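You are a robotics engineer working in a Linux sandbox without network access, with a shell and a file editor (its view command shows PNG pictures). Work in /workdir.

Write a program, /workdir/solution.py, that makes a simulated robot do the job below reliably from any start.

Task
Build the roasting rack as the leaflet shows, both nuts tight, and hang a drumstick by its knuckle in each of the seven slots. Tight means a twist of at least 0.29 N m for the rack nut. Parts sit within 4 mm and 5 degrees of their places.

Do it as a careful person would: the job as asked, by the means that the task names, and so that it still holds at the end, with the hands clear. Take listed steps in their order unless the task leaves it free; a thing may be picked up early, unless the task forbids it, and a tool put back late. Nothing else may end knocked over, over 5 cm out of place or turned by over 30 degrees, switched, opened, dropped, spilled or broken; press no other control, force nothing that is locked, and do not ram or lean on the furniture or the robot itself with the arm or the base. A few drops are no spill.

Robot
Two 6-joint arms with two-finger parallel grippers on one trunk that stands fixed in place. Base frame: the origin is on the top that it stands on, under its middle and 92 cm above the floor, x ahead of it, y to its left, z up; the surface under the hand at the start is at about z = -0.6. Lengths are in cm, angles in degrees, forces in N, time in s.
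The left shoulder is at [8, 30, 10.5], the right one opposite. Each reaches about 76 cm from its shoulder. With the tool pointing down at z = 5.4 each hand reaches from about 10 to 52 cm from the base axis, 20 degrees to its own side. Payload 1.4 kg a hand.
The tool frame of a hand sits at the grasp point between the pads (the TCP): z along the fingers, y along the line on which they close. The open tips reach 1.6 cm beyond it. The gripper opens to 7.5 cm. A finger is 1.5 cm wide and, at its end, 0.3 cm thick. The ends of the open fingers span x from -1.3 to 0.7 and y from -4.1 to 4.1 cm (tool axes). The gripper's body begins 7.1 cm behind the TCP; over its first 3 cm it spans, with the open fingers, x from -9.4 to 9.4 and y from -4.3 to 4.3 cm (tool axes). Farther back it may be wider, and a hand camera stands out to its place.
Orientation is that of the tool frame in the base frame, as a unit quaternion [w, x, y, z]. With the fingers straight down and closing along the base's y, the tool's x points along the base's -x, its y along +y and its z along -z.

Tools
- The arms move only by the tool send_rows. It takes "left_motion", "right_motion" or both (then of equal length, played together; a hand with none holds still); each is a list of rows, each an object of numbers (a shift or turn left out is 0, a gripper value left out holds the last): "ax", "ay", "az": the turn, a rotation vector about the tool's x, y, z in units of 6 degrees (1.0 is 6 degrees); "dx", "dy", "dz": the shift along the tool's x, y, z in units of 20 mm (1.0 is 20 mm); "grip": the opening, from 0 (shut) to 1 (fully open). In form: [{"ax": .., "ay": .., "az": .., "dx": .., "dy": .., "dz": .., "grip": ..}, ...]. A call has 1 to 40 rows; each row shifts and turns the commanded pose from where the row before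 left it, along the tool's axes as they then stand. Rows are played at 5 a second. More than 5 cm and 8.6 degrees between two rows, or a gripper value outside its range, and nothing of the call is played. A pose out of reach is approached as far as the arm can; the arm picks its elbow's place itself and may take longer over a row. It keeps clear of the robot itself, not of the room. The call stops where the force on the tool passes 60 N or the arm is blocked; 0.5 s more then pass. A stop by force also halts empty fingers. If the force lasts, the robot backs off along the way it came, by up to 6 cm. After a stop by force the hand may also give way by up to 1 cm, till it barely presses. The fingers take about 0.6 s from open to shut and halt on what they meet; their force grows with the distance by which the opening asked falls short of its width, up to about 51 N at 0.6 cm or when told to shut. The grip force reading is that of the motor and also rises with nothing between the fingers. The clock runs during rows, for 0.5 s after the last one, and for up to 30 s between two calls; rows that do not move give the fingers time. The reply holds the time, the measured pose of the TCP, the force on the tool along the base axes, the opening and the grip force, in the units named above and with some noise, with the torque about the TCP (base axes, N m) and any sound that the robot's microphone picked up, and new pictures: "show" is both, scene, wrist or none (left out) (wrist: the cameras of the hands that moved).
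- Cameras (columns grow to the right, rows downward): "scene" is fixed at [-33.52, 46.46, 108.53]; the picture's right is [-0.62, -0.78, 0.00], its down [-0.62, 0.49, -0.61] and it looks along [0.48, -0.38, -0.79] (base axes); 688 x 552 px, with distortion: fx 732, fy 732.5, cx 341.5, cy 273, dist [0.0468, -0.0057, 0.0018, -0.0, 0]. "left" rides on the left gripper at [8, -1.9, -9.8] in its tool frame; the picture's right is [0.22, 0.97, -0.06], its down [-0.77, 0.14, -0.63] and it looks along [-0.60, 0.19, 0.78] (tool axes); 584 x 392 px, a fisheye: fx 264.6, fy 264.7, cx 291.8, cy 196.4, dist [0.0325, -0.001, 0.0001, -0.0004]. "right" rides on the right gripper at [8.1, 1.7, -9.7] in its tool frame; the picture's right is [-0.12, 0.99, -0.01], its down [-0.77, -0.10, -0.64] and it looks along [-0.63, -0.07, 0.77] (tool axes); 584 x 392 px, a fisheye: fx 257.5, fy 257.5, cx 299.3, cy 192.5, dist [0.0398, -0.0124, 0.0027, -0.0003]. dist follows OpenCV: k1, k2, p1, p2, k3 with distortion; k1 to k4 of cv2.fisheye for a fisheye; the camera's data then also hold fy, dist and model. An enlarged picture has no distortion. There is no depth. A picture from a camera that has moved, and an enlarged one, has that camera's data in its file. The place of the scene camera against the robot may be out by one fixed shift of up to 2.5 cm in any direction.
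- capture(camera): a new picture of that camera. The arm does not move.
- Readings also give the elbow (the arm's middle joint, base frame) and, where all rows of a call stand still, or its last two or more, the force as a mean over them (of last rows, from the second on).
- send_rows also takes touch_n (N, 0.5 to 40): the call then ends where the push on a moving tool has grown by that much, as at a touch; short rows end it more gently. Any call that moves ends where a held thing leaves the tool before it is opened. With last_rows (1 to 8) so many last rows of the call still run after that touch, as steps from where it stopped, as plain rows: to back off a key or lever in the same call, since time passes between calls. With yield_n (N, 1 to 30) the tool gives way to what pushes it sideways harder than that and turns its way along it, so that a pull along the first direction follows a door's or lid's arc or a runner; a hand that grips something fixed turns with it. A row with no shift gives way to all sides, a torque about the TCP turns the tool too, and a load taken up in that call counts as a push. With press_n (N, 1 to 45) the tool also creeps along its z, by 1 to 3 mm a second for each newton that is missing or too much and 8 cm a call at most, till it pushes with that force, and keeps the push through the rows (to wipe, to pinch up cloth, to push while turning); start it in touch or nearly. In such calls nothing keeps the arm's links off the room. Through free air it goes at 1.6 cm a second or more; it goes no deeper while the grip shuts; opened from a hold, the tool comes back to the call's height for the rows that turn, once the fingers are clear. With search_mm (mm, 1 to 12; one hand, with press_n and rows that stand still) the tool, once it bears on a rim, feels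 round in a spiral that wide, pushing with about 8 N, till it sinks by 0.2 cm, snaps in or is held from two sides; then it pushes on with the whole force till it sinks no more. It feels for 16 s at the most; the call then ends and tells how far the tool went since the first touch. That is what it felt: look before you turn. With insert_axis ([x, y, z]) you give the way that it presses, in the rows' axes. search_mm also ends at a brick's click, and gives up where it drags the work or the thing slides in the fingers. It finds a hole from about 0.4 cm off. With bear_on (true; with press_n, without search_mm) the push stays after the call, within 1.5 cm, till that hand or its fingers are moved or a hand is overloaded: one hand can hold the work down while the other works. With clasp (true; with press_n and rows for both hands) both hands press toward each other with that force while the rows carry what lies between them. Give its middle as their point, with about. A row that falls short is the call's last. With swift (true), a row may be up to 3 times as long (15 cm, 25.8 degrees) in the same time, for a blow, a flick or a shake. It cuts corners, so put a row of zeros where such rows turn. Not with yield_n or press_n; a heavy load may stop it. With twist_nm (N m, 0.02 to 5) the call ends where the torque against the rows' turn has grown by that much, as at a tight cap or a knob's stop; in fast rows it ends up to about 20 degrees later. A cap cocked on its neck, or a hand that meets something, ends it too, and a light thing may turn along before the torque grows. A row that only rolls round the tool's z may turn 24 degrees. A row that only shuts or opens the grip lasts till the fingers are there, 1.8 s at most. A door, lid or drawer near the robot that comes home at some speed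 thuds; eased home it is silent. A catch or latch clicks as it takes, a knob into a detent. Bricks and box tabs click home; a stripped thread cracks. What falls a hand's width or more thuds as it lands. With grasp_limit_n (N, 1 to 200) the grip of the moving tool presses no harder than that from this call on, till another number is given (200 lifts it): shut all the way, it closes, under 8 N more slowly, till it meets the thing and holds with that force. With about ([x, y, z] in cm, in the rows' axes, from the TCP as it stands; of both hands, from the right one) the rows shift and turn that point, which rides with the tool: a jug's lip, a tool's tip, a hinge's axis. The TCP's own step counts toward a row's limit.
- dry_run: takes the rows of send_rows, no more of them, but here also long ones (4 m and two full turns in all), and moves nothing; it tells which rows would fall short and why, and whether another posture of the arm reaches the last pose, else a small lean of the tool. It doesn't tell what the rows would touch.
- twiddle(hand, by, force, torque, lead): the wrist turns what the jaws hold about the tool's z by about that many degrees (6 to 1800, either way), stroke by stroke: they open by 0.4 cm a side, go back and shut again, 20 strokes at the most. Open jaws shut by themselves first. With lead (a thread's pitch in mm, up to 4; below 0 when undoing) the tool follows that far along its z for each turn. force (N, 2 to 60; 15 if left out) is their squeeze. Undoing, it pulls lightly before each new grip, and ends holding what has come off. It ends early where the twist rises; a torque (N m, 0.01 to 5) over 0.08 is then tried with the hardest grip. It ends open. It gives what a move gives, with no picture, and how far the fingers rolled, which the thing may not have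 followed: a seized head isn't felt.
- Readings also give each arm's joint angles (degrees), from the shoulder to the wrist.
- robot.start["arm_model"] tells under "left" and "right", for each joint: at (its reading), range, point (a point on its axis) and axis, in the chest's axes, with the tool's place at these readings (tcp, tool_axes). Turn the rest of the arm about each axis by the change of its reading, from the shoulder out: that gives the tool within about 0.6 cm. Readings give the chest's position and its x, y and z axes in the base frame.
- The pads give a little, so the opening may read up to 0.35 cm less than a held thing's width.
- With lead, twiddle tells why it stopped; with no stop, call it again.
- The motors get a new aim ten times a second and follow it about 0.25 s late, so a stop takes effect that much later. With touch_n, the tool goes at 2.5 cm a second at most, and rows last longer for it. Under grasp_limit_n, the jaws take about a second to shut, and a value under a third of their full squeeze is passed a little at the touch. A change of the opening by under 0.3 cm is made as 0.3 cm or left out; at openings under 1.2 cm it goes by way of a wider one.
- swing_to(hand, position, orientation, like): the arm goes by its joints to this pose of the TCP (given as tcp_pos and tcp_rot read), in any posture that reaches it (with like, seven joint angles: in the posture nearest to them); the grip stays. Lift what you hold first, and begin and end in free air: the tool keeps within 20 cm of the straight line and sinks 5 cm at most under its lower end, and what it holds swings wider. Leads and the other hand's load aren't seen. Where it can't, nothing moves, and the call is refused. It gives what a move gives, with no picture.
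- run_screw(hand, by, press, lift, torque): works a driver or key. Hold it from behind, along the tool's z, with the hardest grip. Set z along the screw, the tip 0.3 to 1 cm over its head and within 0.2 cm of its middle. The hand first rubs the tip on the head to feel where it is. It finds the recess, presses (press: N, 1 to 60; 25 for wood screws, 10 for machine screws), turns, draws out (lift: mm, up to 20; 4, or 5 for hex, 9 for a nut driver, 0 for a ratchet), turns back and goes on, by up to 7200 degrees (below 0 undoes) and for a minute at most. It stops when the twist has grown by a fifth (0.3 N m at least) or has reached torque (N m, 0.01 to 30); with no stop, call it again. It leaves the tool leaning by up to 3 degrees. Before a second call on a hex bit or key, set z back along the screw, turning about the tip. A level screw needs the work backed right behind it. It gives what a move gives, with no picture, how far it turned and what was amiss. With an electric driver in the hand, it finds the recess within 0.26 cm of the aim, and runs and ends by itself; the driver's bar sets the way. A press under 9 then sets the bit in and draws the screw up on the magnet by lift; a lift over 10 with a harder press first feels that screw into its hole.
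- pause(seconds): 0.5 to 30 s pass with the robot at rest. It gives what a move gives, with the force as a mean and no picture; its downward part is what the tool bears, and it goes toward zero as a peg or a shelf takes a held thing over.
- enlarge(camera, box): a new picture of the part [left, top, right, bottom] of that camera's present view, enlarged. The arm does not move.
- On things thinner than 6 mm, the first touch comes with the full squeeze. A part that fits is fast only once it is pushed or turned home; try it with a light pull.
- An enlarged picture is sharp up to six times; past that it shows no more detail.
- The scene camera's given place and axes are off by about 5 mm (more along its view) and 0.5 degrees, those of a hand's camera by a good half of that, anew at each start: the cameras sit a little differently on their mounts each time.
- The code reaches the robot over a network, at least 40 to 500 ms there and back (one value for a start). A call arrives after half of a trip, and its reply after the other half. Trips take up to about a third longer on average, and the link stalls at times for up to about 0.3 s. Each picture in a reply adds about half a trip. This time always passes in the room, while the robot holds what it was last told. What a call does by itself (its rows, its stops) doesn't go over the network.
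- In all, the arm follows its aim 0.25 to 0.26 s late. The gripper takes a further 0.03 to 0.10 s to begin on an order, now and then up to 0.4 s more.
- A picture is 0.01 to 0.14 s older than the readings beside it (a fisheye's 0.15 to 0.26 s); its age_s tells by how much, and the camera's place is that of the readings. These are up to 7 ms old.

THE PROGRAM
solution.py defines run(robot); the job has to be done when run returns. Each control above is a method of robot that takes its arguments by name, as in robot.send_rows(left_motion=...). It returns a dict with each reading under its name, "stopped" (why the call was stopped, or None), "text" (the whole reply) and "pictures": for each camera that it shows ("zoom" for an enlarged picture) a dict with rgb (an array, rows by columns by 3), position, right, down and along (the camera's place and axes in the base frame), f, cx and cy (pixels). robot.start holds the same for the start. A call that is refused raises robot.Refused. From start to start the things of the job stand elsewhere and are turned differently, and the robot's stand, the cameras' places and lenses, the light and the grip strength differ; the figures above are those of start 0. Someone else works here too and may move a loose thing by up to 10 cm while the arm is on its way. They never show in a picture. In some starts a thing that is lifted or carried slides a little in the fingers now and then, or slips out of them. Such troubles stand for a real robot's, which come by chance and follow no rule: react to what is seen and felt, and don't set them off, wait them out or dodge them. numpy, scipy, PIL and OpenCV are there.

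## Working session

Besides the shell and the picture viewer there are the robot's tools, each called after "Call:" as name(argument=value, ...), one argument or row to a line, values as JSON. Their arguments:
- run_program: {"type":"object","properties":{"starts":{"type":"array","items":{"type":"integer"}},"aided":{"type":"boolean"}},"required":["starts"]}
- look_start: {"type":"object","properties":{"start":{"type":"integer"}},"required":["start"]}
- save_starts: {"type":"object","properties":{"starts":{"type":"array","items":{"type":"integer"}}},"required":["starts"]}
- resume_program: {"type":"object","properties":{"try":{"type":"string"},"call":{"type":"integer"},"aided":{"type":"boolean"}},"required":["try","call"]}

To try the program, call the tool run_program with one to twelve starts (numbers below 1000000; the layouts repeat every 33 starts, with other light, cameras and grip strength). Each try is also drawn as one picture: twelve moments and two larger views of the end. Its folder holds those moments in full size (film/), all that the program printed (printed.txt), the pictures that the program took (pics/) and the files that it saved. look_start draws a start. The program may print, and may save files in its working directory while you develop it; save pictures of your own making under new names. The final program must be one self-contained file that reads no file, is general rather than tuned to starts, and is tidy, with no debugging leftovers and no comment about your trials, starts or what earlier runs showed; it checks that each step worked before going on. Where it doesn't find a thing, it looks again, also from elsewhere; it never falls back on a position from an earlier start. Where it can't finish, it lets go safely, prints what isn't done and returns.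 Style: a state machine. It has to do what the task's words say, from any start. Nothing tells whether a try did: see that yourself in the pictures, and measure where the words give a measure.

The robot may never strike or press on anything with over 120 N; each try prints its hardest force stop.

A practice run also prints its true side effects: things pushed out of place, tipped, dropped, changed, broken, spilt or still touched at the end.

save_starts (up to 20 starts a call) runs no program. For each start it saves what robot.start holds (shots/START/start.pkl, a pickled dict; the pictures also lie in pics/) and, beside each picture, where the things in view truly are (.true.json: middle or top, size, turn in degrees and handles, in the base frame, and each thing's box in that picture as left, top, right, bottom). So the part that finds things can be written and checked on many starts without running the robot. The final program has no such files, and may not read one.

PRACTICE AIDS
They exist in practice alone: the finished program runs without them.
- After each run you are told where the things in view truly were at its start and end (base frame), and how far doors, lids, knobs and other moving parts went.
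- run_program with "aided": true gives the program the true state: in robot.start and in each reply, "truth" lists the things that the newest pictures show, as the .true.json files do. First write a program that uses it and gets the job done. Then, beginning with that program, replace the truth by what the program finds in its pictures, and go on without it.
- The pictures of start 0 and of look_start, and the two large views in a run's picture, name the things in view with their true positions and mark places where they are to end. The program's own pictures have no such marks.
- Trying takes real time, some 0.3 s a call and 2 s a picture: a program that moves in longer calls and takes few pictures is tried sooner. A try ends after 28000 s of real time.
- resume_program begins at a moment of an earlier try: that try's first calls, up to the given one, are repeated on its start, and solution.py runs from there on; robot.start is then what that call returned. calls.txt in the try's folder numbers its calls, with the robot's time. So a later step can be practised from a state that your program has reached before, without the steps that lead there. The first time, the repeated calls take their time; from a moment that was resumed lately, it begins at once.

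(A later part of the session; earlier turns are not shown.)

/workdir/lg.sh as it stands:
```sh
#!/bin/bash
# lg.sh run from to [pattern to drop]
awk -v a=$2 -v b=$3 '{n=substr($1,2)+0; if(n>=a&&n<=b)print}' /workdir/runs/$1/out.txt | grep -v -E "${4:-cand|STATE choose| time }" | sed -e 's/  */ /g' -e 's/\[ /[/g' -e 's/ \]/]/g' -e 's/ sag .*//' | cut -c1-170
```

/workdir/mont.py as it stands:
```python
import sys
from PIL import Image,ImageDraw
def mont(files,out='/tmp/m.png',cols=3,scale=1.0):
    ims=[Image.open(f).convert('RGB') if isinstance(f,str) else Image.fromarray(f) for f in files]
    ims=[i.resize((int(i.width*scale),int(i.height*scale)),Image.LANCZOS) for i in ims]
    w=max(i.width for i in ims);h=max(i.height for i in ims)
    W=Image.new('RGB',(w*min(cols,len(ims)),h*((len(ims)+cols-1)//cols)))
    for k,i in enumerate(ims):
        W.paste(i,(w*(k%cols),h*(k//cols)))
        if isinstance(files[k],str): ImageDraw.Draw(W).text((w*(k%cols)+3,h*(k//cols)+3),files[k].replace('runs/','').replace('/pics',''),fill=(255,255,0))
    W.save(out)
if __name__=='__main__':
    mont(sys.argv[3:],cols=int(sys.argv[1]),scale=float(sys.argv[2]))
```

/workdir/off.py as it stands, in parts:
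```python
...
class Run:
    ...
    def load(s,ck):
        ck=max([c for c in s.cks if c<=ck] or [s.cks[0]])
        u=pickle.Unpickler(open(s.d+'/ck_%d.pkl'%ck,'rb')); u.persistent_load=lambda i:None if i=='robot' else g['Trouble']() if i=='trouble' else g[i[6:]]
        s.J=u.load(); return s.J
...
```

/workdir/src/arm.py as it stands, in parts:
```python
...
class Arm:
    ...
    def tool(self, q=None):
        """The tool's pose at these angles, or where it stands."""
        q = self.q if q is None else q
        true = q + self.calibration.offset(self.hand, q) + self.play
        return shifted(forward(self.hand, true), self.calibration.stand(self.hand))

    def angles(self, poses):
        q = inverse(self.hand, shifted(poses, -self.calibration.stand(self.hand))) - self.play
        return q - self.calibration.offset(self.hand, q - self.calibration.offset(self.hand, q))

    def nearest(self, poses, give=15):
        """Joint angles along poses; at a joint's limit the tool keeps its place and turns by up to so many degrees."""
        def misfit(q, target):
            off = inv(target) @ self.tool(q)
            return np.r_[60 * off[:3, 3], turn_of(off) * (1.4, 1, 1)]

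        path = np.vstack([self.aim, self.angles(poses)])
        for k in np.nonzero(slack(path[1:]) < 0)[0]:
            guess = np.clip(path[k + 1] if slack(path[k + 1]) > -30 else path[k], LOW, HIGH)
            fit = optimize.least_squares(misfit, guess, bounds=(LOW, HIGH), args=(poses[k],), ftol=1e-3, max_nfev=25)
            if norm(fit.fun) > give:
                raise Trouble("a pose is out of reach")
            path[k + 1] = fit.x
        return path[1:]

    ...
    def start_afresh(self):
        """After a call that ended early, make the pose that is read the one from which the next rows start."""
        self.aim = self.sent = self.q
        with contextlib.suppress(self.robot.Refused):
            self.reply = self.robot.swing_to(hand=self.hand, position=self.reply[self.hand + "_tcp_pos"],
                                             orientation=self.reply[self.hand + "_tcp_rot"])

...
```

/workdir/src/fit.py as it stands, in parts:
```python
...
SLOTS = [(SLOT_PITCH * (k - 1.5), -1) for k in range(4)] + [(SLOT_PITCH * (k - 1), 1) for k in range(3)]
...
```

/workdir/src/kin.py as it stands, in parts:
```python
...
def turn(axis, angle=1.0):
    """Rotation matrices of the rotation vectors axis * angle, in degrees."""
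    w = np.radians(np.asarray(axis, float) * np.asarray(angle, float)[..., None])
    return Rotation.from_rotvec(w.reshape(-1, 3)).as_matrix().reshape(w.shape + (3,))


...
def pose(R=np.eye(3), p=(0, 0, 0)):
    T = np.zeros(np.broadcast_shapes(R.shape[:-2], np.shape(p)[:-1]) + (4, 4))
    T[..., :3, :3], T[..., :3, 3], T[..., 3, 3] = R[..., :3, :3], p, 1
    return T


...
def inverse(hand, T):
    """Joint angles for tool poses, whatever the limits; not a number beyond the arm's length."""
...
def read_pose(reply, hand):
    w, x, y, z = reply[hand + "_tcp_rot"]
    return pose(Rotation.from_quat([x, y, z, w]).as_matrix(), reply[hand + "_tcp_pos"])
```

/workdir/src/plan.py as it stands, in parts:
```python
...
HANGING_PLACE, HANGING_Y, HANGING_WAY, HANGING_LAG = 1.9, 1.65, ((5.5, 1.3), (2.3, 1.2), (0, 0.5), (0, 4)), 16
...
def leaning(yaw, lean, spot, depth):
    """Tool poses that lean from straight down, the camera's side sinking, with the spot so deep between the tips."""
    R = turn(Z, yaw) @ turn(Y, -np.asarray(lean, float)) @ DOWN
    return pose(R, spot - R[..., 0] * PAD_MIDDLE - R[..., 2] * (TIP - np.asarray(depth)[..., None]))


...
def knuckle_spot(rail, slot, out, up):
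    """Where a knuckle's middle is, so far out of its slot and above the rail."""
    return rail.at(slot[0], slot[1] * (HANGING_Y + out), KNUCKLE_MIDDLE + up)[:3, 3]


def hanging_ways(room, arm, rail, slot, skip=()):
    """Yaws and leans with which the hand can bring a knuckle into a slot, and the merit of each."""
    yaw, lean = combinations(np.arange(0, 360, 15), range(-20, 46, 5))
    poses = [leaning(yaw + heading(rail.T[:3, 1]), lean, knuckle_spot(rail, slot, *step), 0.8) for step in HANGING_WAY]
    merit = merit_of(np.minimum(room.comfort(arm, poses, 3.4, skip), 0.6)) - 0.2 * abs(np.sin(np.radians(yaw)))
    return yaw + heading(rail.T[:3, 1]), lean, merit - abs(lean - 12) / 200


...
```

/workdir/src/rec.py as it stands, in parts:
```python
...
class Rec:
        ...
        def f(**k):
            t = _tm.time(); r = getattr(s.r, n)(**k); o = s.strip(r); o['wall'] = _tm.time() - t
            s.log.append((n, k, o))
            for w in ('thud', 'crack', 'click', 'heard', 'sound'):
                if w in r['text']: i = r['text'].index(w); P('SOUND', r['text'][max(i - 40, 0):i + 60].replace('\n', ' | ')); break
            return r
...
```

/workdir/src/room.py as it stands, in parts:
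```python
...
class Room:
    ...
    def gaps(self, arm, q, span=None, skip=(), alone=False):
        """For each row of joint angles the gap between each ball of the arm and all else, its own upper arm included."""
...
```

```bash
cd /workdir && cat > /tmp/a.py <<'E'
import sys,re,pickle,numpy as np
for s in (2,4,6,7,10):
    L=pickle.load(open(f'runs/023_start{s}/log.pkl','rb')); lines=open(f'runs/023_start{s}/out.txt').read().split('\n')
    for i,l in enumerate(lines):
        if 'fetch drum' in l:
            h='left' if ' left ' in l else 'right'
            o=[x for x in lines[i:i+6] if ' open ' in x]; hd=[x for x in lines[i:i+7] if ' held ' in x]
            if not o or not hd: continue
            c=int(o[0][1:o[0].index(']')])
            ff=[(r[h+'_finger_force'],r[h+'_opening']) for n,k,r in L[c:c+22] if h+'_finger_force' in r]
            ax=[np.degrees(np.arcsin(np.hypot(*np.array(re.findall(r'axis \[(.*?)\]',x)[0].split(),float)[:2]))) for x in hd]
            print(s,h,c,o[0].split()[-1],'tilt',np.round(ax),' '.join('%.1f'%f[0] for f in ff[:12]),'|',' '.join('%.2f'%f[1] for f in ff[:4]), re.findall(r'\] (\[.*?\]) at',hd[0]))
E
python /tmp/a.py; grep -n -i "drumstick" runs/023_start4/printed.txt | head -3; python - <<'E'
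import json,glob
t=json.load(open(glob.glob('/workdir/shots/2/pics/*scene*.true.json')[0]))
print(json.dumps(t)[:1500])
E
```

```text
2 right 678 0.05 tilt [59. 13.] 5.2 4.7 4.9 5.1 5.5 5.3 5.4 4.3 4.9 5.2 5.2 4.9 | 2.22 2.22 2.22 2.22 ['[-0.08  0.05  0.74]']
2 right 711 0.08 tilt [9.] 2.6 3.0 3.6 3.0 3.7 3.2 3.1 3.0 3.1 3.4 3.3 4.0 | 2.25 2.21 2.21 2.21 ['[ 0.16 -0.02  0.8 ]']
2 right 748 0.04 tilt [37. 18.] 5.5 4.8 4.5 4.6 5.2 4.3 4.6 5.2 4.7 0.1 0.1 0.1 | 2.21 2.22 2.22 2.22 ['[-0.14  0.01  0.7 ]']
{"time_s": 0.0, "things": [{"name": "drip tray", "centre": [18.0, -15.3, 1.3], "size": [28.2, 13.6, 2.9], "yaw": -84.0, "tilt": 0, "foot_top_z": [-0.1, 2.8], "box": [322, 224, 464, 408]}, {"name": "rack post", "centre": [32.5, -1.7, 7.9], "size": [1.2, 1.2, 14.6], "yaw": 9.0, "tilt": 0, "foot_top_z": [0.6, 15.2], "box": [254, 305, 272, 346]}, {"name": "rack post", "centre": [35.9, -23.8, 7.9], "size": [1.2, 1.2, 14.6], "yaw": 99.0, "tilt": 0, "foot_top_z": [0.6, 15.2], "box": [310, 172, 323, 222]}, {"name": "slotted rail", "centre": [42.0, -11.7, 2.0], "size": [26.0, 5.8, 0.3], "yaw": -87.0, "tilt": 0, "foot_top_z": [1.8, 2.1], "box": [190, 193, 301, 341]}, {"name": "chicken drumstick", "centre": [14.9, 9.1, 2.2], "size": [3.9, 3.8, 11.3], "yaw": -174.0, "tilt": 95, "foot_top_z": [-0.1, 4.6], "box": [317, 421, 361, 503]}, {"name": "chicken drumstick", "centre": [21.8, 9.9, 2.2], "size": [3.9, 3.8, 11.3], "yaw": -174.0, "tilt": 95, "foot_top_z": [-0.1, 4.6], "box": [271, 405, 316, 484]}, {"name": "chicken drumstick", "centre": [28.7, 10.7, 2.2], "size": [3.9, 3.8, 11.3], "yaw": -174.0, "tilt": 95, "foot_top_z": [-0.1, 4.6], "box": [225, 388, 271, 466]}, {"name": "chicken drumstick", "centre": [21.1, -43.1, 2.2], "size": [3.9, 3.8, 11.3], "yaw": 1.0, "tilt": 95, "foot_top_z":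 [-0.1, 4.6], "box": [431, 154, 458, 192]}, {"name": "chicken drumstick", "centre": [28.0, -43.0, 2.2], "size": [3.9, 3.8, 11.3], "yaw": 1.0, "tilt": 95, "foot_top_z": [-0.1, 4.6], "box": [394, 124, 431, 17Traceback (most recent call last):
  File "/tmp/a.py", line 11, in <module>
    ax=[np.degrees(np.arcsin(np.hypot(*np.array(re.findall(r'axis \[(.*?)\]',x)[0].split(),float)[:2]))) for x in hd]
                                                ~~~~~~~~~~~~~~~~~~~~~~~~~~~~~~~^^^
IndexError: list index out of range
```

```bash
cd /workdir && sed -i "s/if ' held ' in x/if ' axis ' in x/" /tmp/a.py && python /tmp/a.py
```

```text
2 right 678 0.05 tilt [59. 13.] 5.2 4.7 4.9 5.1 5.5 5.3 5.4 4.3 4.9 5.2 5.2 4.9 | 2.22 2.22 2.22 2.22 ['[-0.08  0.05  0.74]']
2 right 711 0.08 tilt [9.] 2.6 3.0 3.6 3.0 3.7 3.2 3.1 3.0 3.1 3.4 3.3 4.0 | 2.25 2.21 2.21 2.21 ['[ 0.16 -0.02  0.8 ]']
2 right 748 0.04 tilt [37. 18.] 5.5 4.8 4.5 4.6 5.2 4.3 4.6 5.2 4.7 0.1 0.1 0.1 | 2.21 2.22 2.22 2.22 ['[-0.14  0.01  0.7 ]']
2 left 799 0.05 tilt [49.] 4.9 4.8 6.0 5.6 5.5 0.0 0.1 0.1 0.1 0.0 0.1 0.1 | 2.22 2.22 0.00 0.00 ['[-0.18 -0.02  0.76]']
2 left 827 0.08 tilt [15.  3.] 2.7 2.6 8.0 7.0 7.7 6.6 4.1 4.7 4.5 0.1 0.0 0.0 | 2.25 2.25 2.17 2.16 ['[-0.23  0.01  0.85]']
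4 left 616 0.06 tilt [ 1. 12.] 2.0 5.8 7.2 7.9 7.2 7.2 7.5 7.1 5.5 0.1 0.0 0.0 | 2.25 2.10 2.11 2.11 ['[ 0.07 -0.02  0.91]']
4 right 647 -0.01 tilt [14.  2.] 6.8 5.4 5.4 5.1 4.9 5.3 5.0 4.9 5.8 5.1 4.8 5.0 | 2.18 2.20 2.20 2.20 ['[-0.32 -0.02  0.68]']
4 right 678 -0.01 tilt [17.  6.] 6.0 5.9 4.9 4.1 4.2 4.3 4.3 4.6 3.9 4.8 4.5 4.1 | 2.18 2.18 2.18 2.18 ['[-0.35 -0.01  0.72]']
4 right 713 -0.03 tilt [13.  5.] 6.3 5.5 5.4 5.4 4.9 5.3 5.7 5.4 5.6 5.2 5.3 5.0 | 2.16 2.18 2.18 2.18 ['[-0.17  0.04  0.88]']
4 right 747 -0.01 tilt [19. 10.] 7.1 5.8 5.5 4.8 5.4 5.8 5.3 5.4 5.3 5.6 5.0 5.5 | 2.18 2.18 2.18 2.18 ['[-0.26 -0.01  0.7 ]']
4 left 780 -0.03 tilt [16.  1.] 6.1 5.7 6.1 5.5 5.6 6.0 5.2 5.6 5.7 5.7 5.5 0.0 | 2.16 2.18 2.18 2.18 ['[-0.15  0.04  0.8 ]']
4 left 811 -0.03 tilt [14.  2.] 7.4 6.2 5.6 5.4 5.3 5.5 5.6 5.6 5.9 5.5 6.0 5.5 | 2.16 2.18 2.18 2.18 ['[-0.21  0.06  0.69]']
6 right 865 -0.02 tilt [42. 57.] 6.7 6.5 6.2 6.6 6.7 6.5 6.2 6.7 6.6 6.5 6.9 6.6 | 2.11 2.11 2.11 2.11 ['[-0.08 -0.09  0.81]']
6 right 933 0.05 tilt [19.  5.] 2.3 2.4 6.7 7.0 6.3 6.5 7.2 6.4 6.6 6.2 6.5 6.3 | 2.18 2.18 2.09 2.09 ['[0.06 0.   0.74]']
6 right 967 0.05 tilt [24.  9.] 3.9 3.6 4.8 4.8 5.5 5.2 5.0 4.9 4.8 5.4 4.7 4.7 | 2.18 2.16 2.13 2.13 ['[-0.45 -0.    0.75]']
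6 right 1000 0.05 tilt [21.  1.] 2.9 2.6 7.0 6.6 6.5 6.5 6.2 7.0 6.2 6.3 6.6 6.3 | 2.18 2.18 2.11 2.11 ['[ 0.01 -0.    0.71]']
6 right 1034 0.05 tilt [19.  3.] 3.4 2.9 6.9 6.7 7.3 7.1 6.9 7.1 7.1 5.1 0.1 0.1 | 2.18 2.17 2.10 2.10 ['[-0.38  0.03  0.83]']
6 left 1062 0.03 tilt [40. 21.] 4.6 4.3 4.3 4.5 4.8 5.0 5.0 5.2 3.9 0.0 0.1 0.0 | 2.16 2.16 2.16 2.16 ['[-0.26  0.06  0.77]']
6 left 1092 -0.02 tilt [44. 34.] 6.2 5.7 5.5 5.5 5.3 5.1 5.2 5.0 5.2 5.3 5.4 5.0 | 2.11 2.14 2.14 2.14 ['[-0.13  0.04  0.92]']
7 right 521 0.08 tilt [ 5. 11.] 3.5 1.5 6.1 6.4 6.6 6.2 5.7 6.5 6.9 6.4 6.4 5.8 | 2.48 2.46 2.37 2.37 ['[ 0.18 -0.02  0.5 ]']
7 right 555 0.04 tilt [16.  2.] 6.4 5.2 4.7 5.4 5.1 4.7 4.7 4.9 4.6 5.2 4.9 4.9 | 2.44 2.46 2.46 2.46 ['[-0.18  0.01  0.42]']
7 right 589 0.06 tilt [16.  5.] 5.6 4.9 4.9 5.5 6.0 5.1 5.3 5.6 5.1 4.8 5.5 5.5 | 2.46 2.46 2.46 2.46 ['[-0.33  0.01  0.48]']
7 right 622 0.10 tilt [1.] 2.7 2.2 5.4 5.1 5.6 5.8 5.4 8.5 7.6 5.1 0.1 0.1 | 2.50 2.50 2.46 2.46 ['[0.01 0.02 0.62]']
7 right 658 0.02 tilt [3.] 6.8 3.7 4.0 4.3 3.5 2.5 2.9 2.7 3.1 3.8 3.4 3.4 | 2.42 2.39 2.39 2.39 ['[-0.07  0.03  0.74]']
7 right 700 -0.01 tilt [36.] 5.9 6.2 6.6 6.4 6.2 6.4 6.0 5.9 5.9 5.6 0.0 0.0 | 2.39 2.39 2.39 2.39 ['[-0.12  0.01  0.34]']
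7 right 735 0.06 tilt [18.] 4.2 2.7 5.5 6.1 | 2.46 2.44 2.39 2.39 ['[ 0.08 -0.01  0.64]']
10 left 1040 -0.00 tilt [47.  4.] 4.4 4.7 4.8 4.7 5.1 4.7 4.9 4.7 4.5 5.2 4.6 4.4 | 2.07 2.07 2.07 2.07 ['[-0.17  0.04  0.69]']
```

```bash
cd /workdir && cat > /tmp/a.py <<'E'
import sys; sys.path.insert(0,'/workdir')
from off import *
R=Run('023_start2',701); J=R.J; L=R.L
t=L[715][2]['text']; print(t[t.index('out of reach')-20:][:400])
def path(L,c,h):
    r=[x[2] for x in L[:c] if h+'_tcp_pos' in x[2]][-1]; T=read_pose(r,h); out=[T]
    for row in L[c][1][h+'_motion']:
        T=T@pose(turn(np.array([row['ax'],row['ay'],row['az']])*6),np.array([row['dx'],row['dy'],row['dz']])*2); out.append(T)
    return np.array(out)
a=J.arms[1]
for i,T in enumerate(path(L,715,'right')):
    q=inverse('right',T); G=J.room.gaps(a,q[None],2.2)[0]; print(i,q, a.tool(q)[:3,3],G.min(),G.argmin())
R=Run('023_start7',613); J=R.J; a=J.arms[1]; print(J.rail.T)
slot=SLOTS[3]
for arm in J.arms:
    yaw,lean,merit=hanging_ways(J.room,arm,J.rail,slot); k=np.argsort(-merit)[:6]; print(arm.hand,np.c_[yaw,lean,merit][k])
yaw,lean,merit=hanging_ways(J.room,a,J.rail,slot); k=merit.argmax()
for st in HANGING_WAY:
    T=leaning(yaw[k],lean[k],knuckle_spot(J.rail,slot,*st),0.8); q=a.angles(T); G=J.room.gaps(a,q[None],2.2)[0]; print(T[:3,3],q,G.min(),G.argmin())
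E
python /tmp/a.py; ./lg.sh 023_start10 1031 1070
```

```text
6, 29.4]
right hand out of reach, approached as far as the arm can: row 37 (row 37: the arm can't take that pose from this posture; short by 0.9 cm and 2.0 degrees)
right joints allow a turn about the tool's z of: [0.0, 0.0]
chest position: [-0.01, -0.01, 10.52]
chest axes: [[1.0, 0.0, 0.0], [0.0, 1.0, 0.0], [0.0, 0.0, 1.0]]
0 [-25.37  13.52  82.91  82.98 -11.99 -63.59] [ 36.37 -42.08  14.61] 5.0 0
1 [-24.62  12.25  83.73  82.36 -11.98 -62.89] [ 36.34 -41.63  14.93] 5.0 0
2 [-23.13  10.79  84.36  81.8  -11.96 -61.5 ] [ 36.41 -40.79  15.44] 5.0 0
3 [-20.88   8.6   85.29  80.95 -11.92 -59.41] [ 36.48 -39.55  16.18] 4.443233299255371 45
4 [-18.63   6.41  86.23  80.11 -11.89 -57.31] [ 36.48 -38.31  16.91] 3.7622063636779783 45
5 [-16.39   4.22  87.17  79.27 -11.86 -55.22] [ 36.41 -37.1   17.62] 3.142269420623779 45
6 [-14.14   2.03  88.11  78.42 -11.83 -53.13] [ 36.29 -35.9   18.31] 2.623979377746582 45
7 [-11.88  -0.16  89.05  77.58 -11.81 -51.04] [ 36.1  -34.73  18.99] 2.2907269477844237 45
8 [ -9.63  -2.35  89.99  76.73 -11.79 -48.96] [ 35.86 -33.58  19.64] 2.1964810371398924 45
9 [ -7.37  -4.53  90.93  75.88 -11.77 -46.87] [ 35.56 -32.46  20.28] 2.3549283027648924 45
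10 [ -5.11  -6.72  91.87  75.02 -11.76 -44.78] [ 35.21 -31.38  20.9 ] 2.7726815223693846 45
11 [ -2.85  -8.9   92.82  74.17 -11.75 -42.69] [ 34.82 -30.33  21.51] 3.4104469299316404 45
12 [ -0.58 -11.09  93.77  73.31 -11.74 -40.61] [ 34.38 -29.31  22.09] 3.1877388954162598 47
13 [  1.68 -13.27  94.72  72.45 -11.74 -38.52] [ 33.9  -28.34  22.66] 2.948446750640869 47
14 [  3.96 -15.45  95.67  71.59 -11.75 -36.44] [ 33.38 -27.4   23.22] 2.9702048301696777 47
15 [  6.24 -17.64  96.62  70.73 -11.76 -34.35] [ 32.82 -26.51  23.75] 3.269084930419922 47
16 [  8.52 -19.82  97.58  69.86 -11.78 -32.27] [ 32.23 -25.66  24.28] 3.807119846343994 47
17 [ 10.81 -22.    98.54  68.99 -11.8  -30.18] [ 31.61 -24.85  24.78] 4.554477691650391 47
18 [ 13.1  -24.18  99.5   68.12 -11.83 -28.1 ] [ 30.97 -24.09  25.27] 5.0 0
19 [ 15.4  -26.37 100.46  67.25 -11.87 -26.02] [ 30.3  -23.38  25.75] 5.0 0
20 [ 17.72 -28.55 101.43  66.38 -11.92 -23.94] [ 29.62 -22.71  26.21] 5.0 0
21 [ 20.04 -30.73 102.4   65.5  -11.98 -21.86] [ 28.92 -22.09  26.66] 5.0 0
22 [ 22.37 -32.91 103.37  64.62 -12.05 -19.79] [ 28.2  -21.51  27.09] 5.0 0
23 [ 24.72 -35.1  104.34  63.74 -12.14 -17.71] [ 27.48 -20.98  27.51] 5.0 0
24 [ 26.29 -36.55 104.99  63.15 -12.2  -16.33] [ 26.99 -20.66  27.79] 5.0 0
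25 [ 27.08 -37.28 105.32  62.86 -12.24 -15.64] [ 26.74 -20.5   27.92] 5.0 0
26 [ 27.83 -37.5  104.59  63.49 -11.5  -16.23] [ 26.32 -20.1   28.28] 5.0 0
27 [ 29.33 -37.96 103.14  64.77 -10.01 -17.41] [ 25.43 -19.35  29.01] 5.0 0
28 [ 31.62 -38.64 100.97  66.67  -7.82 -19.2 ] [ 23.99 -18.32  30.09] 5.0 0
29 [ 33.96 -39.32  98.8   68.57  -5.67 -21.02] [ 22.43 -17.43  31.15] 5.0 0
30 [ 36.38 -40.01  96.64  70.45  -3.59 -22.88] [ 20.77 -16.69  32.2 ] 5.0 0
31 [ 38.92 -40.7   94.49  72.33  -1.61 -24.8 ] [ 19.02 -16.1   33.23] 5.0 0
32 [ 41.65 -41.4   92.34  74.18   0.2  -26.83] [ 17.19 -15.67  34.23] 5.0 0
33 [ 44.74 -42.11  90.22  76.     1.71 -29.03] [ 15.29 -15.42  35.21] 5.0 0
34 [ 48.56 -42.83  88.11  77.76   2.58 -31.62] [ 13.33 -15.33  36.15] 5.0 0
35 [ 54.42 -43.58  86.06  79.4    1.69 -35.23] [ 11.3  -15.42  37.05] 5.0 0
36 [ 70.27 -44.21  83.92  81.29  -7.86 -43.85] [  9.1  -15.67  37.89] 5.0 0
37 [-175.16  -26.45   77.15  169.99  -49.55  179.6 ] [  6.69 -17.66  36.91] 2.7274775960751683 23
38 [-147.34  -25.55   81.32  180.15  -31.2   155.63] [  5.88 -18.4   37.13] 0.17785918336752804 23
39 [-142.49  -24.8    81.26  180.97  -28.56  152.43] [  5.33 -18.66  37.34] -0.18074444844672932 15
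40 [-147.42  -25.78   81.3   179.05  -32.1   156.64] [  5.55 -18.46  36.88] 0.2002763414656501 23
[[ -0.03   1.    -0.    20.69]
 [ -1.    -0.03   0.   -12.41]
 [  0.     0.     1.    15.15]
 [  0.     0.     0.     1.  ]]
left [[283.36  40.     0.27]
 [268.36  40.     0.26]
 [283.36  45.     0.24]
 [253.36  45.     0.24]
 [298.36  40.     0.19]
 [268.36  45.     0.17]]
right [[28.36 20.    0.29]
 [28.36 25.    0.24]
 [28.36 15.    0.18]
 [73.36 25.    0.07]
 [13.36 20.   -0.02]
 [73.36 20.   -0.04]]
[ 12.4  -21.7   17.89] [ 57.95 -41.36 116.45  82.87  -7.62 -30.64] 3.008960605069845 36
[ 15.83 -21.8   17.8 ] [ 42.5  -37.67 115.95  77.79  -2.66 -15.89] 1.2942059112789073 3
[ 18.29 -21.87  17.05] [ 34.96 -34.54 116.79  73.35  -0.11  -8.78] 0.3991452622496203 3
[ 18.28 -21.87  20.8 ] [ 34.99 -31.17 106.23  80.56  -0.12  -8.82] 2.3757871782382196 36
[1031] STATE hang_drumstick
[1031] fetch drumstick [35.55 17.33 2.05] left 1.17 z [0. 0. -1.]
[1035] fit77 drumstick [35.58 17.38 2.06] d [0. 0.05 0.02] [0.02 0. 0.39] sup 0.83 0.47 71 L
[1039] miss [-0.03 0.04 -0.07] [-1.8 0.2 -0.3]
[1040] open -0.00
[1043] held 2.07 axis [0.11 -0.72 0.68] [-0.17 0.04 0.69] at [-18.41 10.55 1.03]
[1046] held 2.07 axis [0.06 -0.02 1.] [-0.19 0.01 0.67] at [0.07 -7.28 0.97]
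[1046] fit78 rail [25.17 -3.52 13.23] d [-0.18 -0.19 -0.] [-0.44 0.03 0.37] sup 0.52 0.28 153 LL
[1049] fit79 knuckle [21.14 4.27 14.33] d [0.03 -0. 0.03] [-0.01 0.03 0.02] sup 1.00 0.58 12 LL
[1049] held 2.07 axis [0.05 0.01 1.] [-0.15 0. 0.7] at [0.28 -4.35 1.27]
[1049] fit80 rail [24.94 -3.36 13.24] d [-0.24 0.16 -0.01] [-0.06 -0.2 0.07] sup 0.51 0.26 164 LL
[1059] fit81 knuckle [23.37 4.84 13.71] d [-0.04 0.01 -0.03] [0.03 0.02 -0.03] sup 1.00 0.47 8 LL
[1059] held 2.07 axis [0.05 0. 1.] [-0.19 0.01 0.66] at [-0.16 -1.67 0.62]
[1061] light 2.07 5.00
[1065] fit82 knuckle [22.36 4.86 13.09] d [-0.8 0.18 -0.04] [-0.03 0.34 -0.] sup 0.41 0.19 44 L
[1065] TROUBLE hang_drumstick the drumstick is not where it was
[1065] STATE recover
[1065] STATE check
```

```bash
cd /workdir && python - <<'E'
from mont import mont
mont(['runs/023_start10/fit%03d.jpg'%i for i in (78,80,81,82)],cols=2,scale=0.8)
E
```

```text
(no output)
```

View /tmp/m.png

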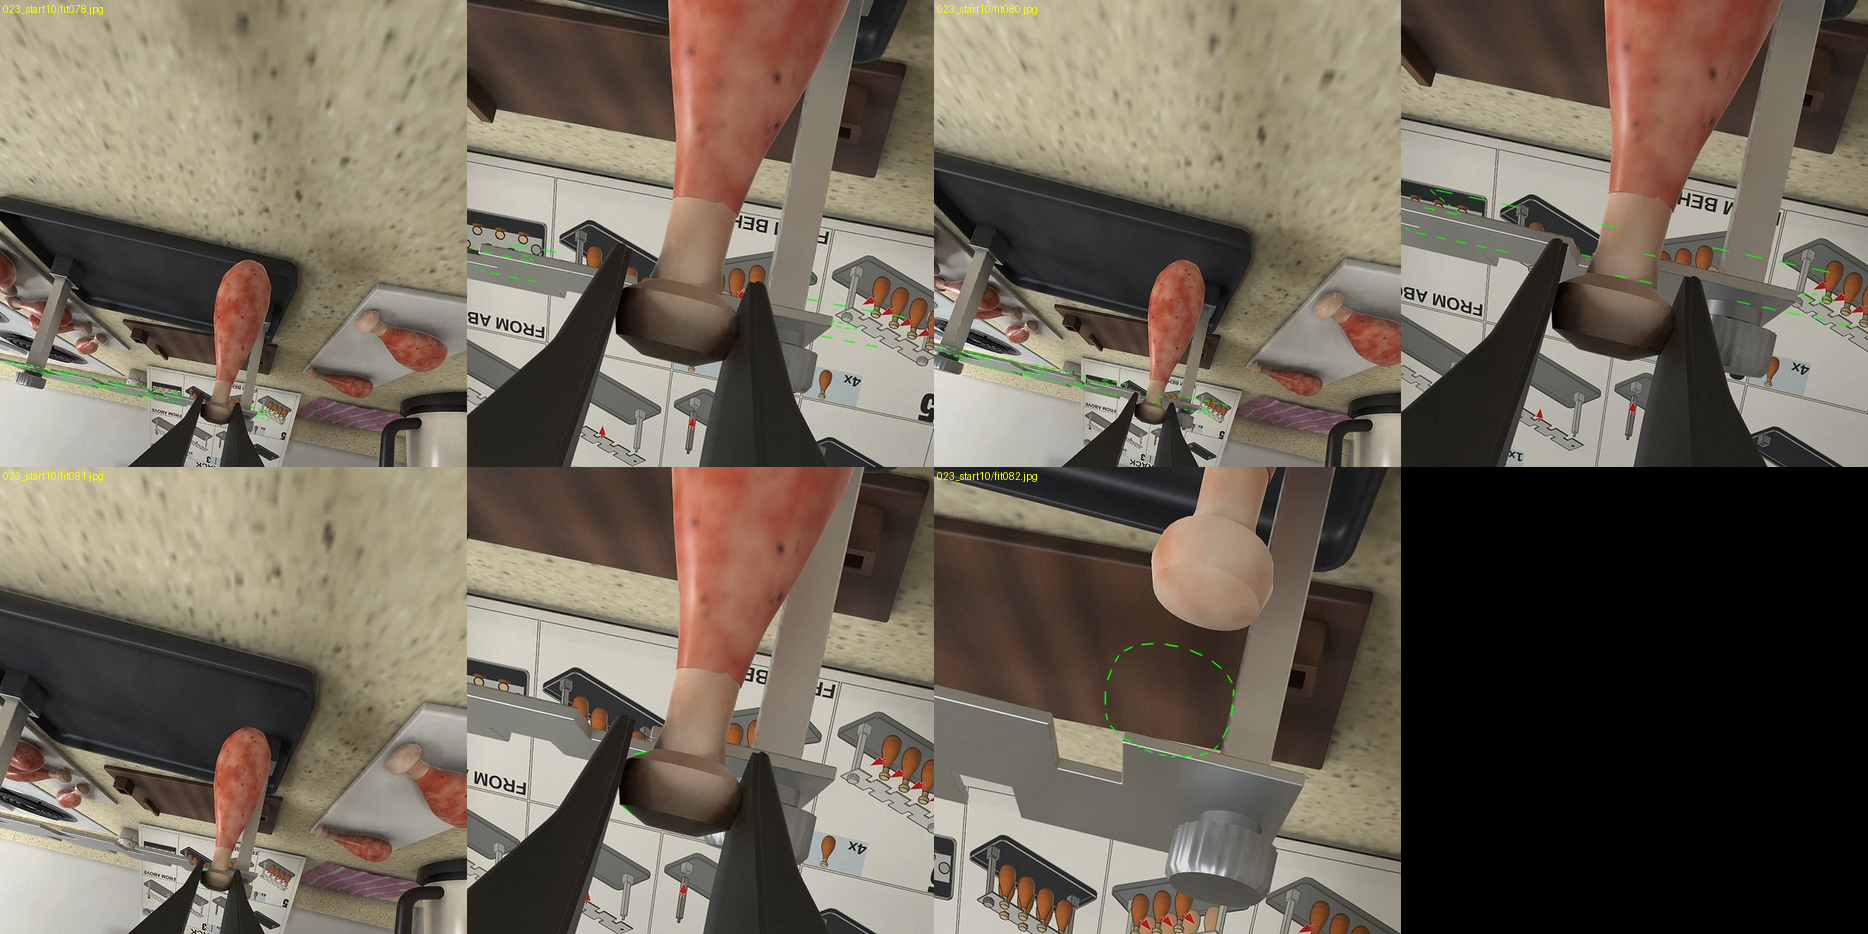

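```bash
cd /workdir && for s in 1 2 4 6 7 10; do echo "== $s"; grep -E "STATE (stand|lay|fit)|below|home" runs/023_start$s/out.txt | sed -e 's/  */ /g' -e 's/\[ /[/g' -e 's/ \]/]/g' -e 's/^\[[0-9]*\] //' -e 's/below //' | awk '/STATE/{printf "\n%s: ",$2; n=0; next}{n++; if(n<7)printf "%s; ",$0}' | sed -E 's/\] \[[-0-9.]+ [-0-9.]+ ([-0-9.]+)\]/ F\1]/g' | cut -c1-330; echo; done
```

```text
== 1

stand_post: [0.02 -0.04 -0.22 F4.6]; [-0.01 0.04 -0.23 F3.1]; [0.04 0.01 -1.18 F0.1]; home [0.01 -0.04 -0.26 F8.6]; 
stand_post: [-0.09 -0.06 -0.2 F9.6]; [-0.06 -0.01 -0.38 F6.9]; [-0.03 -0.02 -0.47 F6.1]; [-0.01 0.03 -0.46 F4.8]; [-0.02 -0.03 -0.47 F5.6]; [0.07 0.04 -0.58 F4.1]; 
stand_post: 
stand_post: 
stand_post: 
stand_post: 
stand_post: 
stand_post: 
stand_post: 
stand_post: 
stand_post: 
stand_post: 

== 2

stand_post: [-0.17 0.19 -0.86 F0.6]; home [-0.18 0.17 0.93 F14.3]; 
stand_post: [-0.06 -0.08 -0.98 F1.3]; home [-0.07 -0.1 -0.27 F6.6]; 
lay_rail: 
lay_rail: [0.06 -0.08 -0.91 -0.05 -0.1 -0.85 F-0.6]; home [0.22 -0. -0.01 0.14 -0.01 -0.01 F4.2]; 
fit_nut: [-0.02 0.07 -0.7 F1.1]; 
fit_nut: 
fit_nut: [0.01 0.01 -0.67 F1.]; 

== 4

stand_post: [0.05 -0.19 -1.02 F0.]; home [0.23 0.09 -0.35 F8.1]; 
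stand_post: [0.15 0.17 -0.05 F9.9]; [0.03 0. -0.86 F0.4]; home [0.04 0.02 -0.14 F9.1]; 
lay_rail: 
lay_rail: [-0.03 -0.09 -1.17 -0.06 -0.09 -1.08 F-0.2]; home [0.22 -0.02 -0.06 0.17 -0.01 -0.08 F1.8]; 
fit_nut: [-0. -0.04 -0.84 F1.]; 
fit_nut: [0.05 -0.01 -0.77 F2.2]; 
fit_nut: 

== 6

stand_post: [0.03 -0.07 -1. F-0.1]; home [-0.07 -0.01 -0.03 F9.9]; 
stand_post: [0.06 0.02 -0.62 F0.8]; home [0.09 0.06 -0.01 F6.9]; 
lay_rail: 
lay_rail: [0.2 0.5 -0.12 0.25 0.51 -0.68 F2.]; [0.15 0.39 -0.1 0.24 0.41 -0.66 F1.2]; [-0. -0.07 -0.92 -0.02 -0.07 -0.81 F0.9]; home [0.11 -0.09 0.02 0.12 -0.09 0.01 F3.6]; 
fit_nut: [0.21 0.02 -0.2 F4.6]; [0. 0.1 -0.68 F2.1]; 
fit_nut: [0.07 -0.15 0.01 F5.]; [0.06 -0.07 -0.01 F5.8]; [0.07 0.01 -0.02 F5.9]; [0.17 0.04 0.01 F5.9]; [-0.06 -0.08 0.04 F5.]; [-0. -0.26 -0. F4.2]; 
fit_nut: [0.12 -0.09 0.05 F5.3]; [0.1 -0.04 0.05 F5.9]; [0.08 -0.18 0.03 F4.9]; [0.16 -0.18 0.05 F6.8]; [0.25 -0.15 0.1 F5.7]; [0.02 -0.14 0.06 F6.6]; 
fit_nut: [-0.03 0.01 -0.58 F1.9]; 

== 7

stand_post: [-0.06 0.13 -0.84 F1.5]; home [0.2 0.06 -0.31 F8.5]; 
stand_post: [0.03 -0.16 -0.97 F0.8]; home [-0.07 -0.23 -0.26 F5.9]; 
lay_rail: 
lay_rail: [-0.01 -0.02 -0.98 0.05 -0.03 -0.85 F-0.4]; home [-0.14 -0.18 -0.07 -0.06 -0.18 -0.03 F3.3]; 
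fit_nut: [-0.2 -0.01 -0.71 F2.3]; 
fit_nut: [-0.01 -0.03 -0.63 F2.2]; 

== 10

stand_post: [0.18 -0.24 -0.05 F8.3]; [-0.04 -0.06 -0.86 F0.7]; home [-0.02 -0. -0.12 F10.2]; 
stand_post: [-0.11 -0. -0.9 F0.8]; home [-0.08 -0.01 -0.01 F11.5]; 
lay_rail: 
lay_rail: [0.01 0.02 -0.79 0. 0.02 -0.84 F-1.2]; home [0.07 0.04 -0.01 0.15 0.04 -0.03 F3.2]; 
fit_nut: [-0.02 0. -0.68 F3.2]; 
fit_nut: [-0. -0.17 -0.24 F2.8]; [0.08 -0.03 -0.23 F2.8]; [-0.12 0.07 -0.23 F3.6]; [-0.03 0.04 -0.26 F2.8]; [0.05 0.15 -0.74 F-1.8]; 
fit_nut: 
```

```bash
cd /workdir && ./lg.sh 023_start2 190 300 "cand|STATE choose| time " | cut -c1-150
```

```text
[190] fit30 rail [18.72 -14.77 13.79] d [-0.06 0.03 -0.] [0.07 -0.09 0.51] sup 0.86 0.55 179 L
[190] rail [-0.04 -0.06 14.25] [0.09 0.05 0.51]
[190] STATE fit_nut
[190] fetch nut [35.21 -19.32 0.58] right 0.66 z [0.03 0.34 -0.94]
[194] fit31 nut [34.64 -18.65 0.58] d [-0.57 0.68 0.] [0. -0. 0.] sup 0.95 0.47 39 L
[200] miss [0.09 0.01 0.02] [-1.9 -0.6 -1.7]
[201] open -0.11
[202] stroke -230 -300 0.34
[205] fit32 nut [20.77 -25.98 16.94] d [-0.14 0.06 -0.05] [-0.02 -0.3 -0.01] sup 0.90 0.50 39 LL
[208] fit33 nut [20.66 -26.33 17.11] d [-0.01 0.01 -0.01] [0.03 -0.23 -0.01] sup 0.97 0.65 38 LL
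[208] fit34 rail [18.73 -14.71 13.79] d [0.03 0.09 -0.] [0.05 -0.48 0.42] sup 0.76 0.46 333 LLLL
[208] fit35 stud [20.58 -26.39 0.43] d [0.01 -0.1 -0.] [0. -0. 0.] sup 0.93 0.50 84 LL
[209] fit36 nut [20.66 -26.33 17.12] d [-0. 0. -0.01] [0.04 -0.08 -0.02] sup 1.00 0.62 26 LL
[216] fit37 nut [20.43 -26.4 15.16] d [-0.01 -0.02 0.02] [0.02 0.09 0.] sup 0.82 0.50 40 LL
[216] above [-0.03 0. 0.21]
[217] below [-0.02 0.07 -0.7] [0.8 0.3 1.1]
[222] fit38 nut [20.42 -26.41 14.33] d [-0.04 -0.01 -0.02] [0. 0. -0.] sup 0.89 0.53 74 LL
[222] gap 0.54 [20.42 -26.41 14.33]
[227] fast 2.48 [-0.6 -1. 4.] [-0.06 0.01 0.05]
[232] fast 2.45 [-1.8 -1.4 2.3] [-0.08 0.01 0.05]
[237] fast 2.42 [-1. -1.8 2.5] [-0.01 -0.01 0.07]
[241] fit39 nut [20.4 -26.41 14.3] d [-0.02 -0. -0.03] [-0. 0. -0.] sup 0.88 0.53 74 LL
[241] gap 0.51 [20.4 -26.41 14.3]
[244] fast 2.48 [-0.6 -2. 2.9] [-0.05 -0.01 0.1]
[249] fast 2.48 [-0.9 -2. 3.1] [-0.01 -0.02 0.06]
[254] fast 2.42 [-1.2 -1.4 5.6] [-0.03 0.04 0.06]
[258] fit40 nut [20.38 -26.41 14.26] d [-0.02 0.01 -0.04] [-0. 0. -0.] sup 0.86 0.52 74 LL
[258] gap 0.47 [20.38 -26.41 14.26]
[260] fast 2.46 [-1.9 -1. 3.5] [0.02 -0.05 0.07]
[267] fast 2.48 [-1.1 -2.1 3.1] [-0.03 -0.03 0.05]
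[272] fast 2.43 [-1. -0.3 4.8] [-0.08 0.05 0.03]
[276] fit41 nut [20.37 -26.4 14.2] d [-0.01 0.01 -0.06] [-0. 0. -0.] sup 0.87 0.52 76 LL
[276] gap 0.42 [20.37 -26.4 14.2]
[281] fast 2.44 [-0.5 -2.7 1.7] [-0.06 0.01 0.09]
[285] fast 2.48 [-1.2 -1.7 4.8] [0.01 0.03 0.05]
[289] fast 2.45 [1.1 -0.6 3.7] [-0.04 0. 0.04]
[293] fit42 nut [20.36 -26.44 14.15] d [-0. -0.04 -0.05] [-0. 0. -0.] sup 0.81 0.51 74 LL
[293] gap 0.37 [20.36 -26.44 14.15]
[297] fast 2.43 [-1.6 -0.9 2.] [-0.08 -0.04 0.07]
```

```bash
cd /workdir && for s in 2 4 6 7 10; do echo "== $s"; grep -E "wrench|TROUBLE fit" runs/023_start$s/out.txt | sed -e 's/  */ /g' -e 's/\[ /[/g' -e 's/ \]/]/g' -e 's/0\././g' | awk '{ if (match($0,/wrench [-0-9.]+ \[[^]]*\.[2-5]/) || /TROUBLE/) print }' | cut -c1-200; done
```

```text
== 2
[471] wrench -288.40 [.04 .28 .28 .42 .41] .07 2.43 [-2.9 -1.7 19.3] [-1.05 -.05 -1.63]
[481] TROUBLE fit_nut the nut has moved
[664] wrench -175.80 [.23 .29 .38 .41] .07 2.42 [1.1 -3.8 12.7] [-1. .27 -1.48]
== 4
[358] wrench -214.20 [.06 .32 .38 .37 .42] .06 2.39 [-1.3 -1.8 13.6] [-.57 .04 -1.68]
[522] wrench -372.20 [.01 .02 .06 .15 .12 .26 .29 .23 .15 -.05] .05 2.39 [-1.4 1.6 1.3] [-.38 -.19 -1.43]
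[538] wrench -276.00 [.37 .39 .34 .3 .18] .05 2.44 [-2.5 1. 13.8] [-1.04 -.08 -1.92]
[552] wrench -301.20 [.29 .36 .06 .11 .09] .05 2.39 [-2.2 2.9 16.6] [-1.02 .01 -2.39]
[573] wrench -349.90 [.04 .19 .16 .24 .18 .23 .23 .28 .23 .27 .31 .29 .26 .32] .05 2.39 [-3.7 3.3 17.4] [-.89 -.27 -2.35]
[587] wrench -295.60 [.31 .26 .14 .08 .18] .05 2.39 [-1.4 1.2 15.7] [-1.23 -. -2.32]
[588] TROUBLE fit_nut the nut does not get tight
[603] wrench -274.90 [.16 .48 .49] .00 2.42 [-1. -1.8 11.2] [-.61 -.1 -1.47]
== 6
[358] wrench -253.70 [. .14 .24 .34 .35 .36 .41 .48] .06 2.38 [-2.6 -2.5 16.5] [-.31 -.01 -1.73]
[527] TROUBLE fit_nut the nut does not go in
[664] TROUBLE fit_nut the nut does not go in
[850] wrench -29.00 [.02 .02 .02 .13 .23 .19 .29 .33 .35 .3 .37 .39 .37 .4 .48] .08 2.32 [-2.9 2. 11.2] [-1.25 .69 -1.63]
== 7
[367] wrench -282.05 [.03 .01 .27 .34 .35 .45] .06 2.62 [-3. -.3 16.7] [-1. .25 -1.22]
[506] wrench -267.25 [-.01 . .02 . .18 .27 .34 .38 .43] .07 2.62 [-2.7 -1.3 9.4] [-.74 .28 -1.69]
== 10
[331] wrench -31.00 [-.02 . . . .02 .08 .24 .21] .06 2.30 [-1.1 -1.4 14.1] [-.55 -.21 -1.6]
[342] wrench -177.00 [.49 .55] .06 2.26 [-1.4 -3.1 2.9] [-.45 .44 -2.34]
[492] TROUBLE fit_nut the nut is not where it was
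[1026] wrench -323.45 [.14 .17 .2 .25 .18 .21 .28 .33 .36 .37 .37 .39 .41] .04 2.30 [-1. -.9 1.4] [-.5 -.22 -1.76]
```

```bash
cd /workdir && python - <<'E'
import json,glob,collections,pickle
for s in range(40):
    th={}
    for f in glob.glob(f'/workdir/shots/{s}/pics/*.true.json'):
        for t in json.load(open(f))['things']: th[t['name'],tuple(t['centre'])]=t
    c=collections.Counter(k[0] for k in th)
    tr=[t for t in th.values() if t['name']=='drip tray']
    print(s,[c[n] for n in('drip tray','rack post','slotted rail','rack nut','chicken drumstick')],tr[0]['centre'][:2] if tr else None,tr[0]['yaw'] if tr else None,round(tr[0]['size'][0]/29.2,2) if tr else None,end=' | ' if s%2==0 else '\n')
    if s==2: keep=th
for t in keep.values():
    if t['name'] not in('chicken drumstick','rack post'): print({k:v for k,v in t.items() if k!='box'})
for s,c in ((2,471),(4,358),(4,538),(6,850),(7,367),(10,342)):
    r=pickle.load(open(f'runs/023_start{s}/log.pkl','rb'))[c][2]; print(s,r['left_finger_force'],r['right_finger_force'])
E
```

```text
0 [1, 2, 1, 2, 7] [19.9, 4.0] -86.0 0.97 | 1 [1, 2, 1, 2, 7] [22.8, -11.0] -89.0 0.93
2 [1, 2, 1, 2, 7] [18.0, -15.3] -84.0 0.97 | 3 [1, 2, 1, 2, 7] [23.1, -5.4] -96.0 1.08
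4 [1, 2, 1, 2, 7] [24.7, -3.7] -96.0 0.97 | 5 [1, 2, 1, 2, 7] [23.4, -0.7] -84.0 0.96
6 [1, 2, 1, 2, 7] [23.8, -8.2] -79.0 0.95 | 7 [1, 2, 1, 2, 7] [21.5, -11.8] -90.0 1.06
8 [1, 2, 1, 2, 7] [22.3, -6.9] -99.0 0.99 | 9 [1, 2, 1, 2, 7] [18.1, -15.1] -77.0 1.04
10 [1, 2, 1, 2, 7] [25.1, -3.5] -90.0 0.92 | 11 [1, 2, 1, 2, 7] [23.4, -13.4] -93.0 1.03
12 [1, 2, 1, 2, 7] [19.1, 0.7] -104.0 0.95 | 13 [1, 2, 1, 2, 7] [25.0, -1.1] -91.0 0.98
14 [1, 2, 1, 2, 7] [27.1, -11.1] -79.0 0.98 | 15 [1, 2, 1, 2, 7] [21.3, -17.6] -95.0 1.05
16 [1, 2, 1, 2, 7] [20.5, -17.1] -94.0 1.08 | 17 [1, 2, 1, 2, 7] [19.8, -14.3] -79.0 0.96
18 [1, 2, 1, 2, 7] [19.2, -4.7] -92.0 1.01 | 19 [1, 2, 1, 2, 7] [28.2, -9.1] -81.0 0.95
20 [1, 2, 1, 2, 7] [25.1, -8.7] -81.0 0.99 | 21 [1, 2, 1, 2, 7] [27.0, -7.5] -75.0 0.99
22 [1, 2, 1, 2, 7] [21.2, -12.6] -90.0 0.98 | 23 [1, 2, 1, 2, 7] [20.7, -2.2] -82.0 1.07
24 [1, 2, 1, 2, 7] [28.2, -21.2] -80.0 0.99 | 25 [1, 2, 1, 2, 7] [19.5, -4.8] -98.0 0.95
26 [1, 2, 1, 2, 7] [23.9, -20.5] -80.0 0.95 | 27 [1, 2, 1, 2, 7] [24.5, -4.1] -100.0 1.06
28 [1, 2, 1, 2, 7] [22.7, -1.9] -87.0 1.0 | 29 [1, 2, 1, 2, 7] [26.5, -7.2] -82.0 0.93
30 [1, 2, 1, 2, 7] [26.1, -2.1] -93.0 1.03 | 31 [1, 2, 1, 2, 7] [27.2, -12.2] -79.0 0.97
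32 [1, 2, 1, 2, 7] [21.5, -32.5] -97.0 1.04 | 33 [1, 2, 1, 2, 6] [19.9, 4.0] -86.0 0.97
34 [1, 2, 1, 2, 7] [22.8, -11.0] -89.0 0.93 | 35 [1, 2, 1, 2, 7] [18.0, -15.3] -84.0 0.97
36 [1, 2, 1, 2, 7] [23.1, -5.4] -96.0 1.08 | 37 [1, 2, 1, 2, 7] [24.7, -3.7] -96.0 0.97
38 [1, 2, 1, 2, 7] [23.4, -0.7] -84.0 0.96 | 39 [1, 2, 1, 2, 7] [23.8, -8.2] -79.0 0.95
{'name': 'drip tray', 'centre': [18.0, -15.3, 1.3], 'size': [28.2, 13.6, 2.9], 'yaw': -84.0, 'tilt': 0, 'foot_top_z': [-0.1, 2.8]}
{'name': 'slotted rail', 'centre': [42.0, -11.7, 2.0], 'size': [26.0, 5.8, 0.3], 'yaw': -87.0, 'tilt': 0, 'foot_top_z': [1.8, 2.1]}
{'name': 'rack nut', 'centre': [32.1, -7.1, 1.5], 'size': [2.5, 2.5, 1.7], 'yaw': 119.0, 'tilt': 0, 'foot_top_z': [0.6, 2.3]}
{'name': 'rack nut', 'centre': [34.1, -20.6, 1.5], 'size': [2.5, 2.5, 1.7], 'yaw': -119.0, 'tilt': 0, 'foot_top_z': [0.6, 2.3]}
{'name': 'kettle lid', 'centre': [36.5, 35.8, 21.3], 'handles': [[36.7, 37.4, 23.7]], 'moves': 'turns', 'axis': [0.98, -0.18, 0.0], 'pivot': [35.4, 30.1, 21.3], 'now': -0.0, 'shut_open': [0.0, 82.0]}
{'name': 'kettle switch', 'centre': [26.0, 32.4, 3.7], 'handles': [[25.5, 32.2, 4.1]], 'moves': 'turns', 'axis': [0.34, -0.94, 0.0], 'pivot': [29.7, 33.7, 3.7], 'now': 0.0, 'shut_open': [0.0, 14.0]}
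{'name': 'kettle', 'centre': [35.9, 33.0, 11.2], 'size': [21.9, 15.6, 19.6], 'yaw': -100.0, 'tilt': 0, 'foot_top_z': [1.5, 21.0], 'handles': [[34.3, 23.8, 12.8]]}
2 0.1 51.2
4 0.0 54.1
4 53.7 0.1
6 0.0 53.5
7 0.2 55.9
10 0.1 54.3
```

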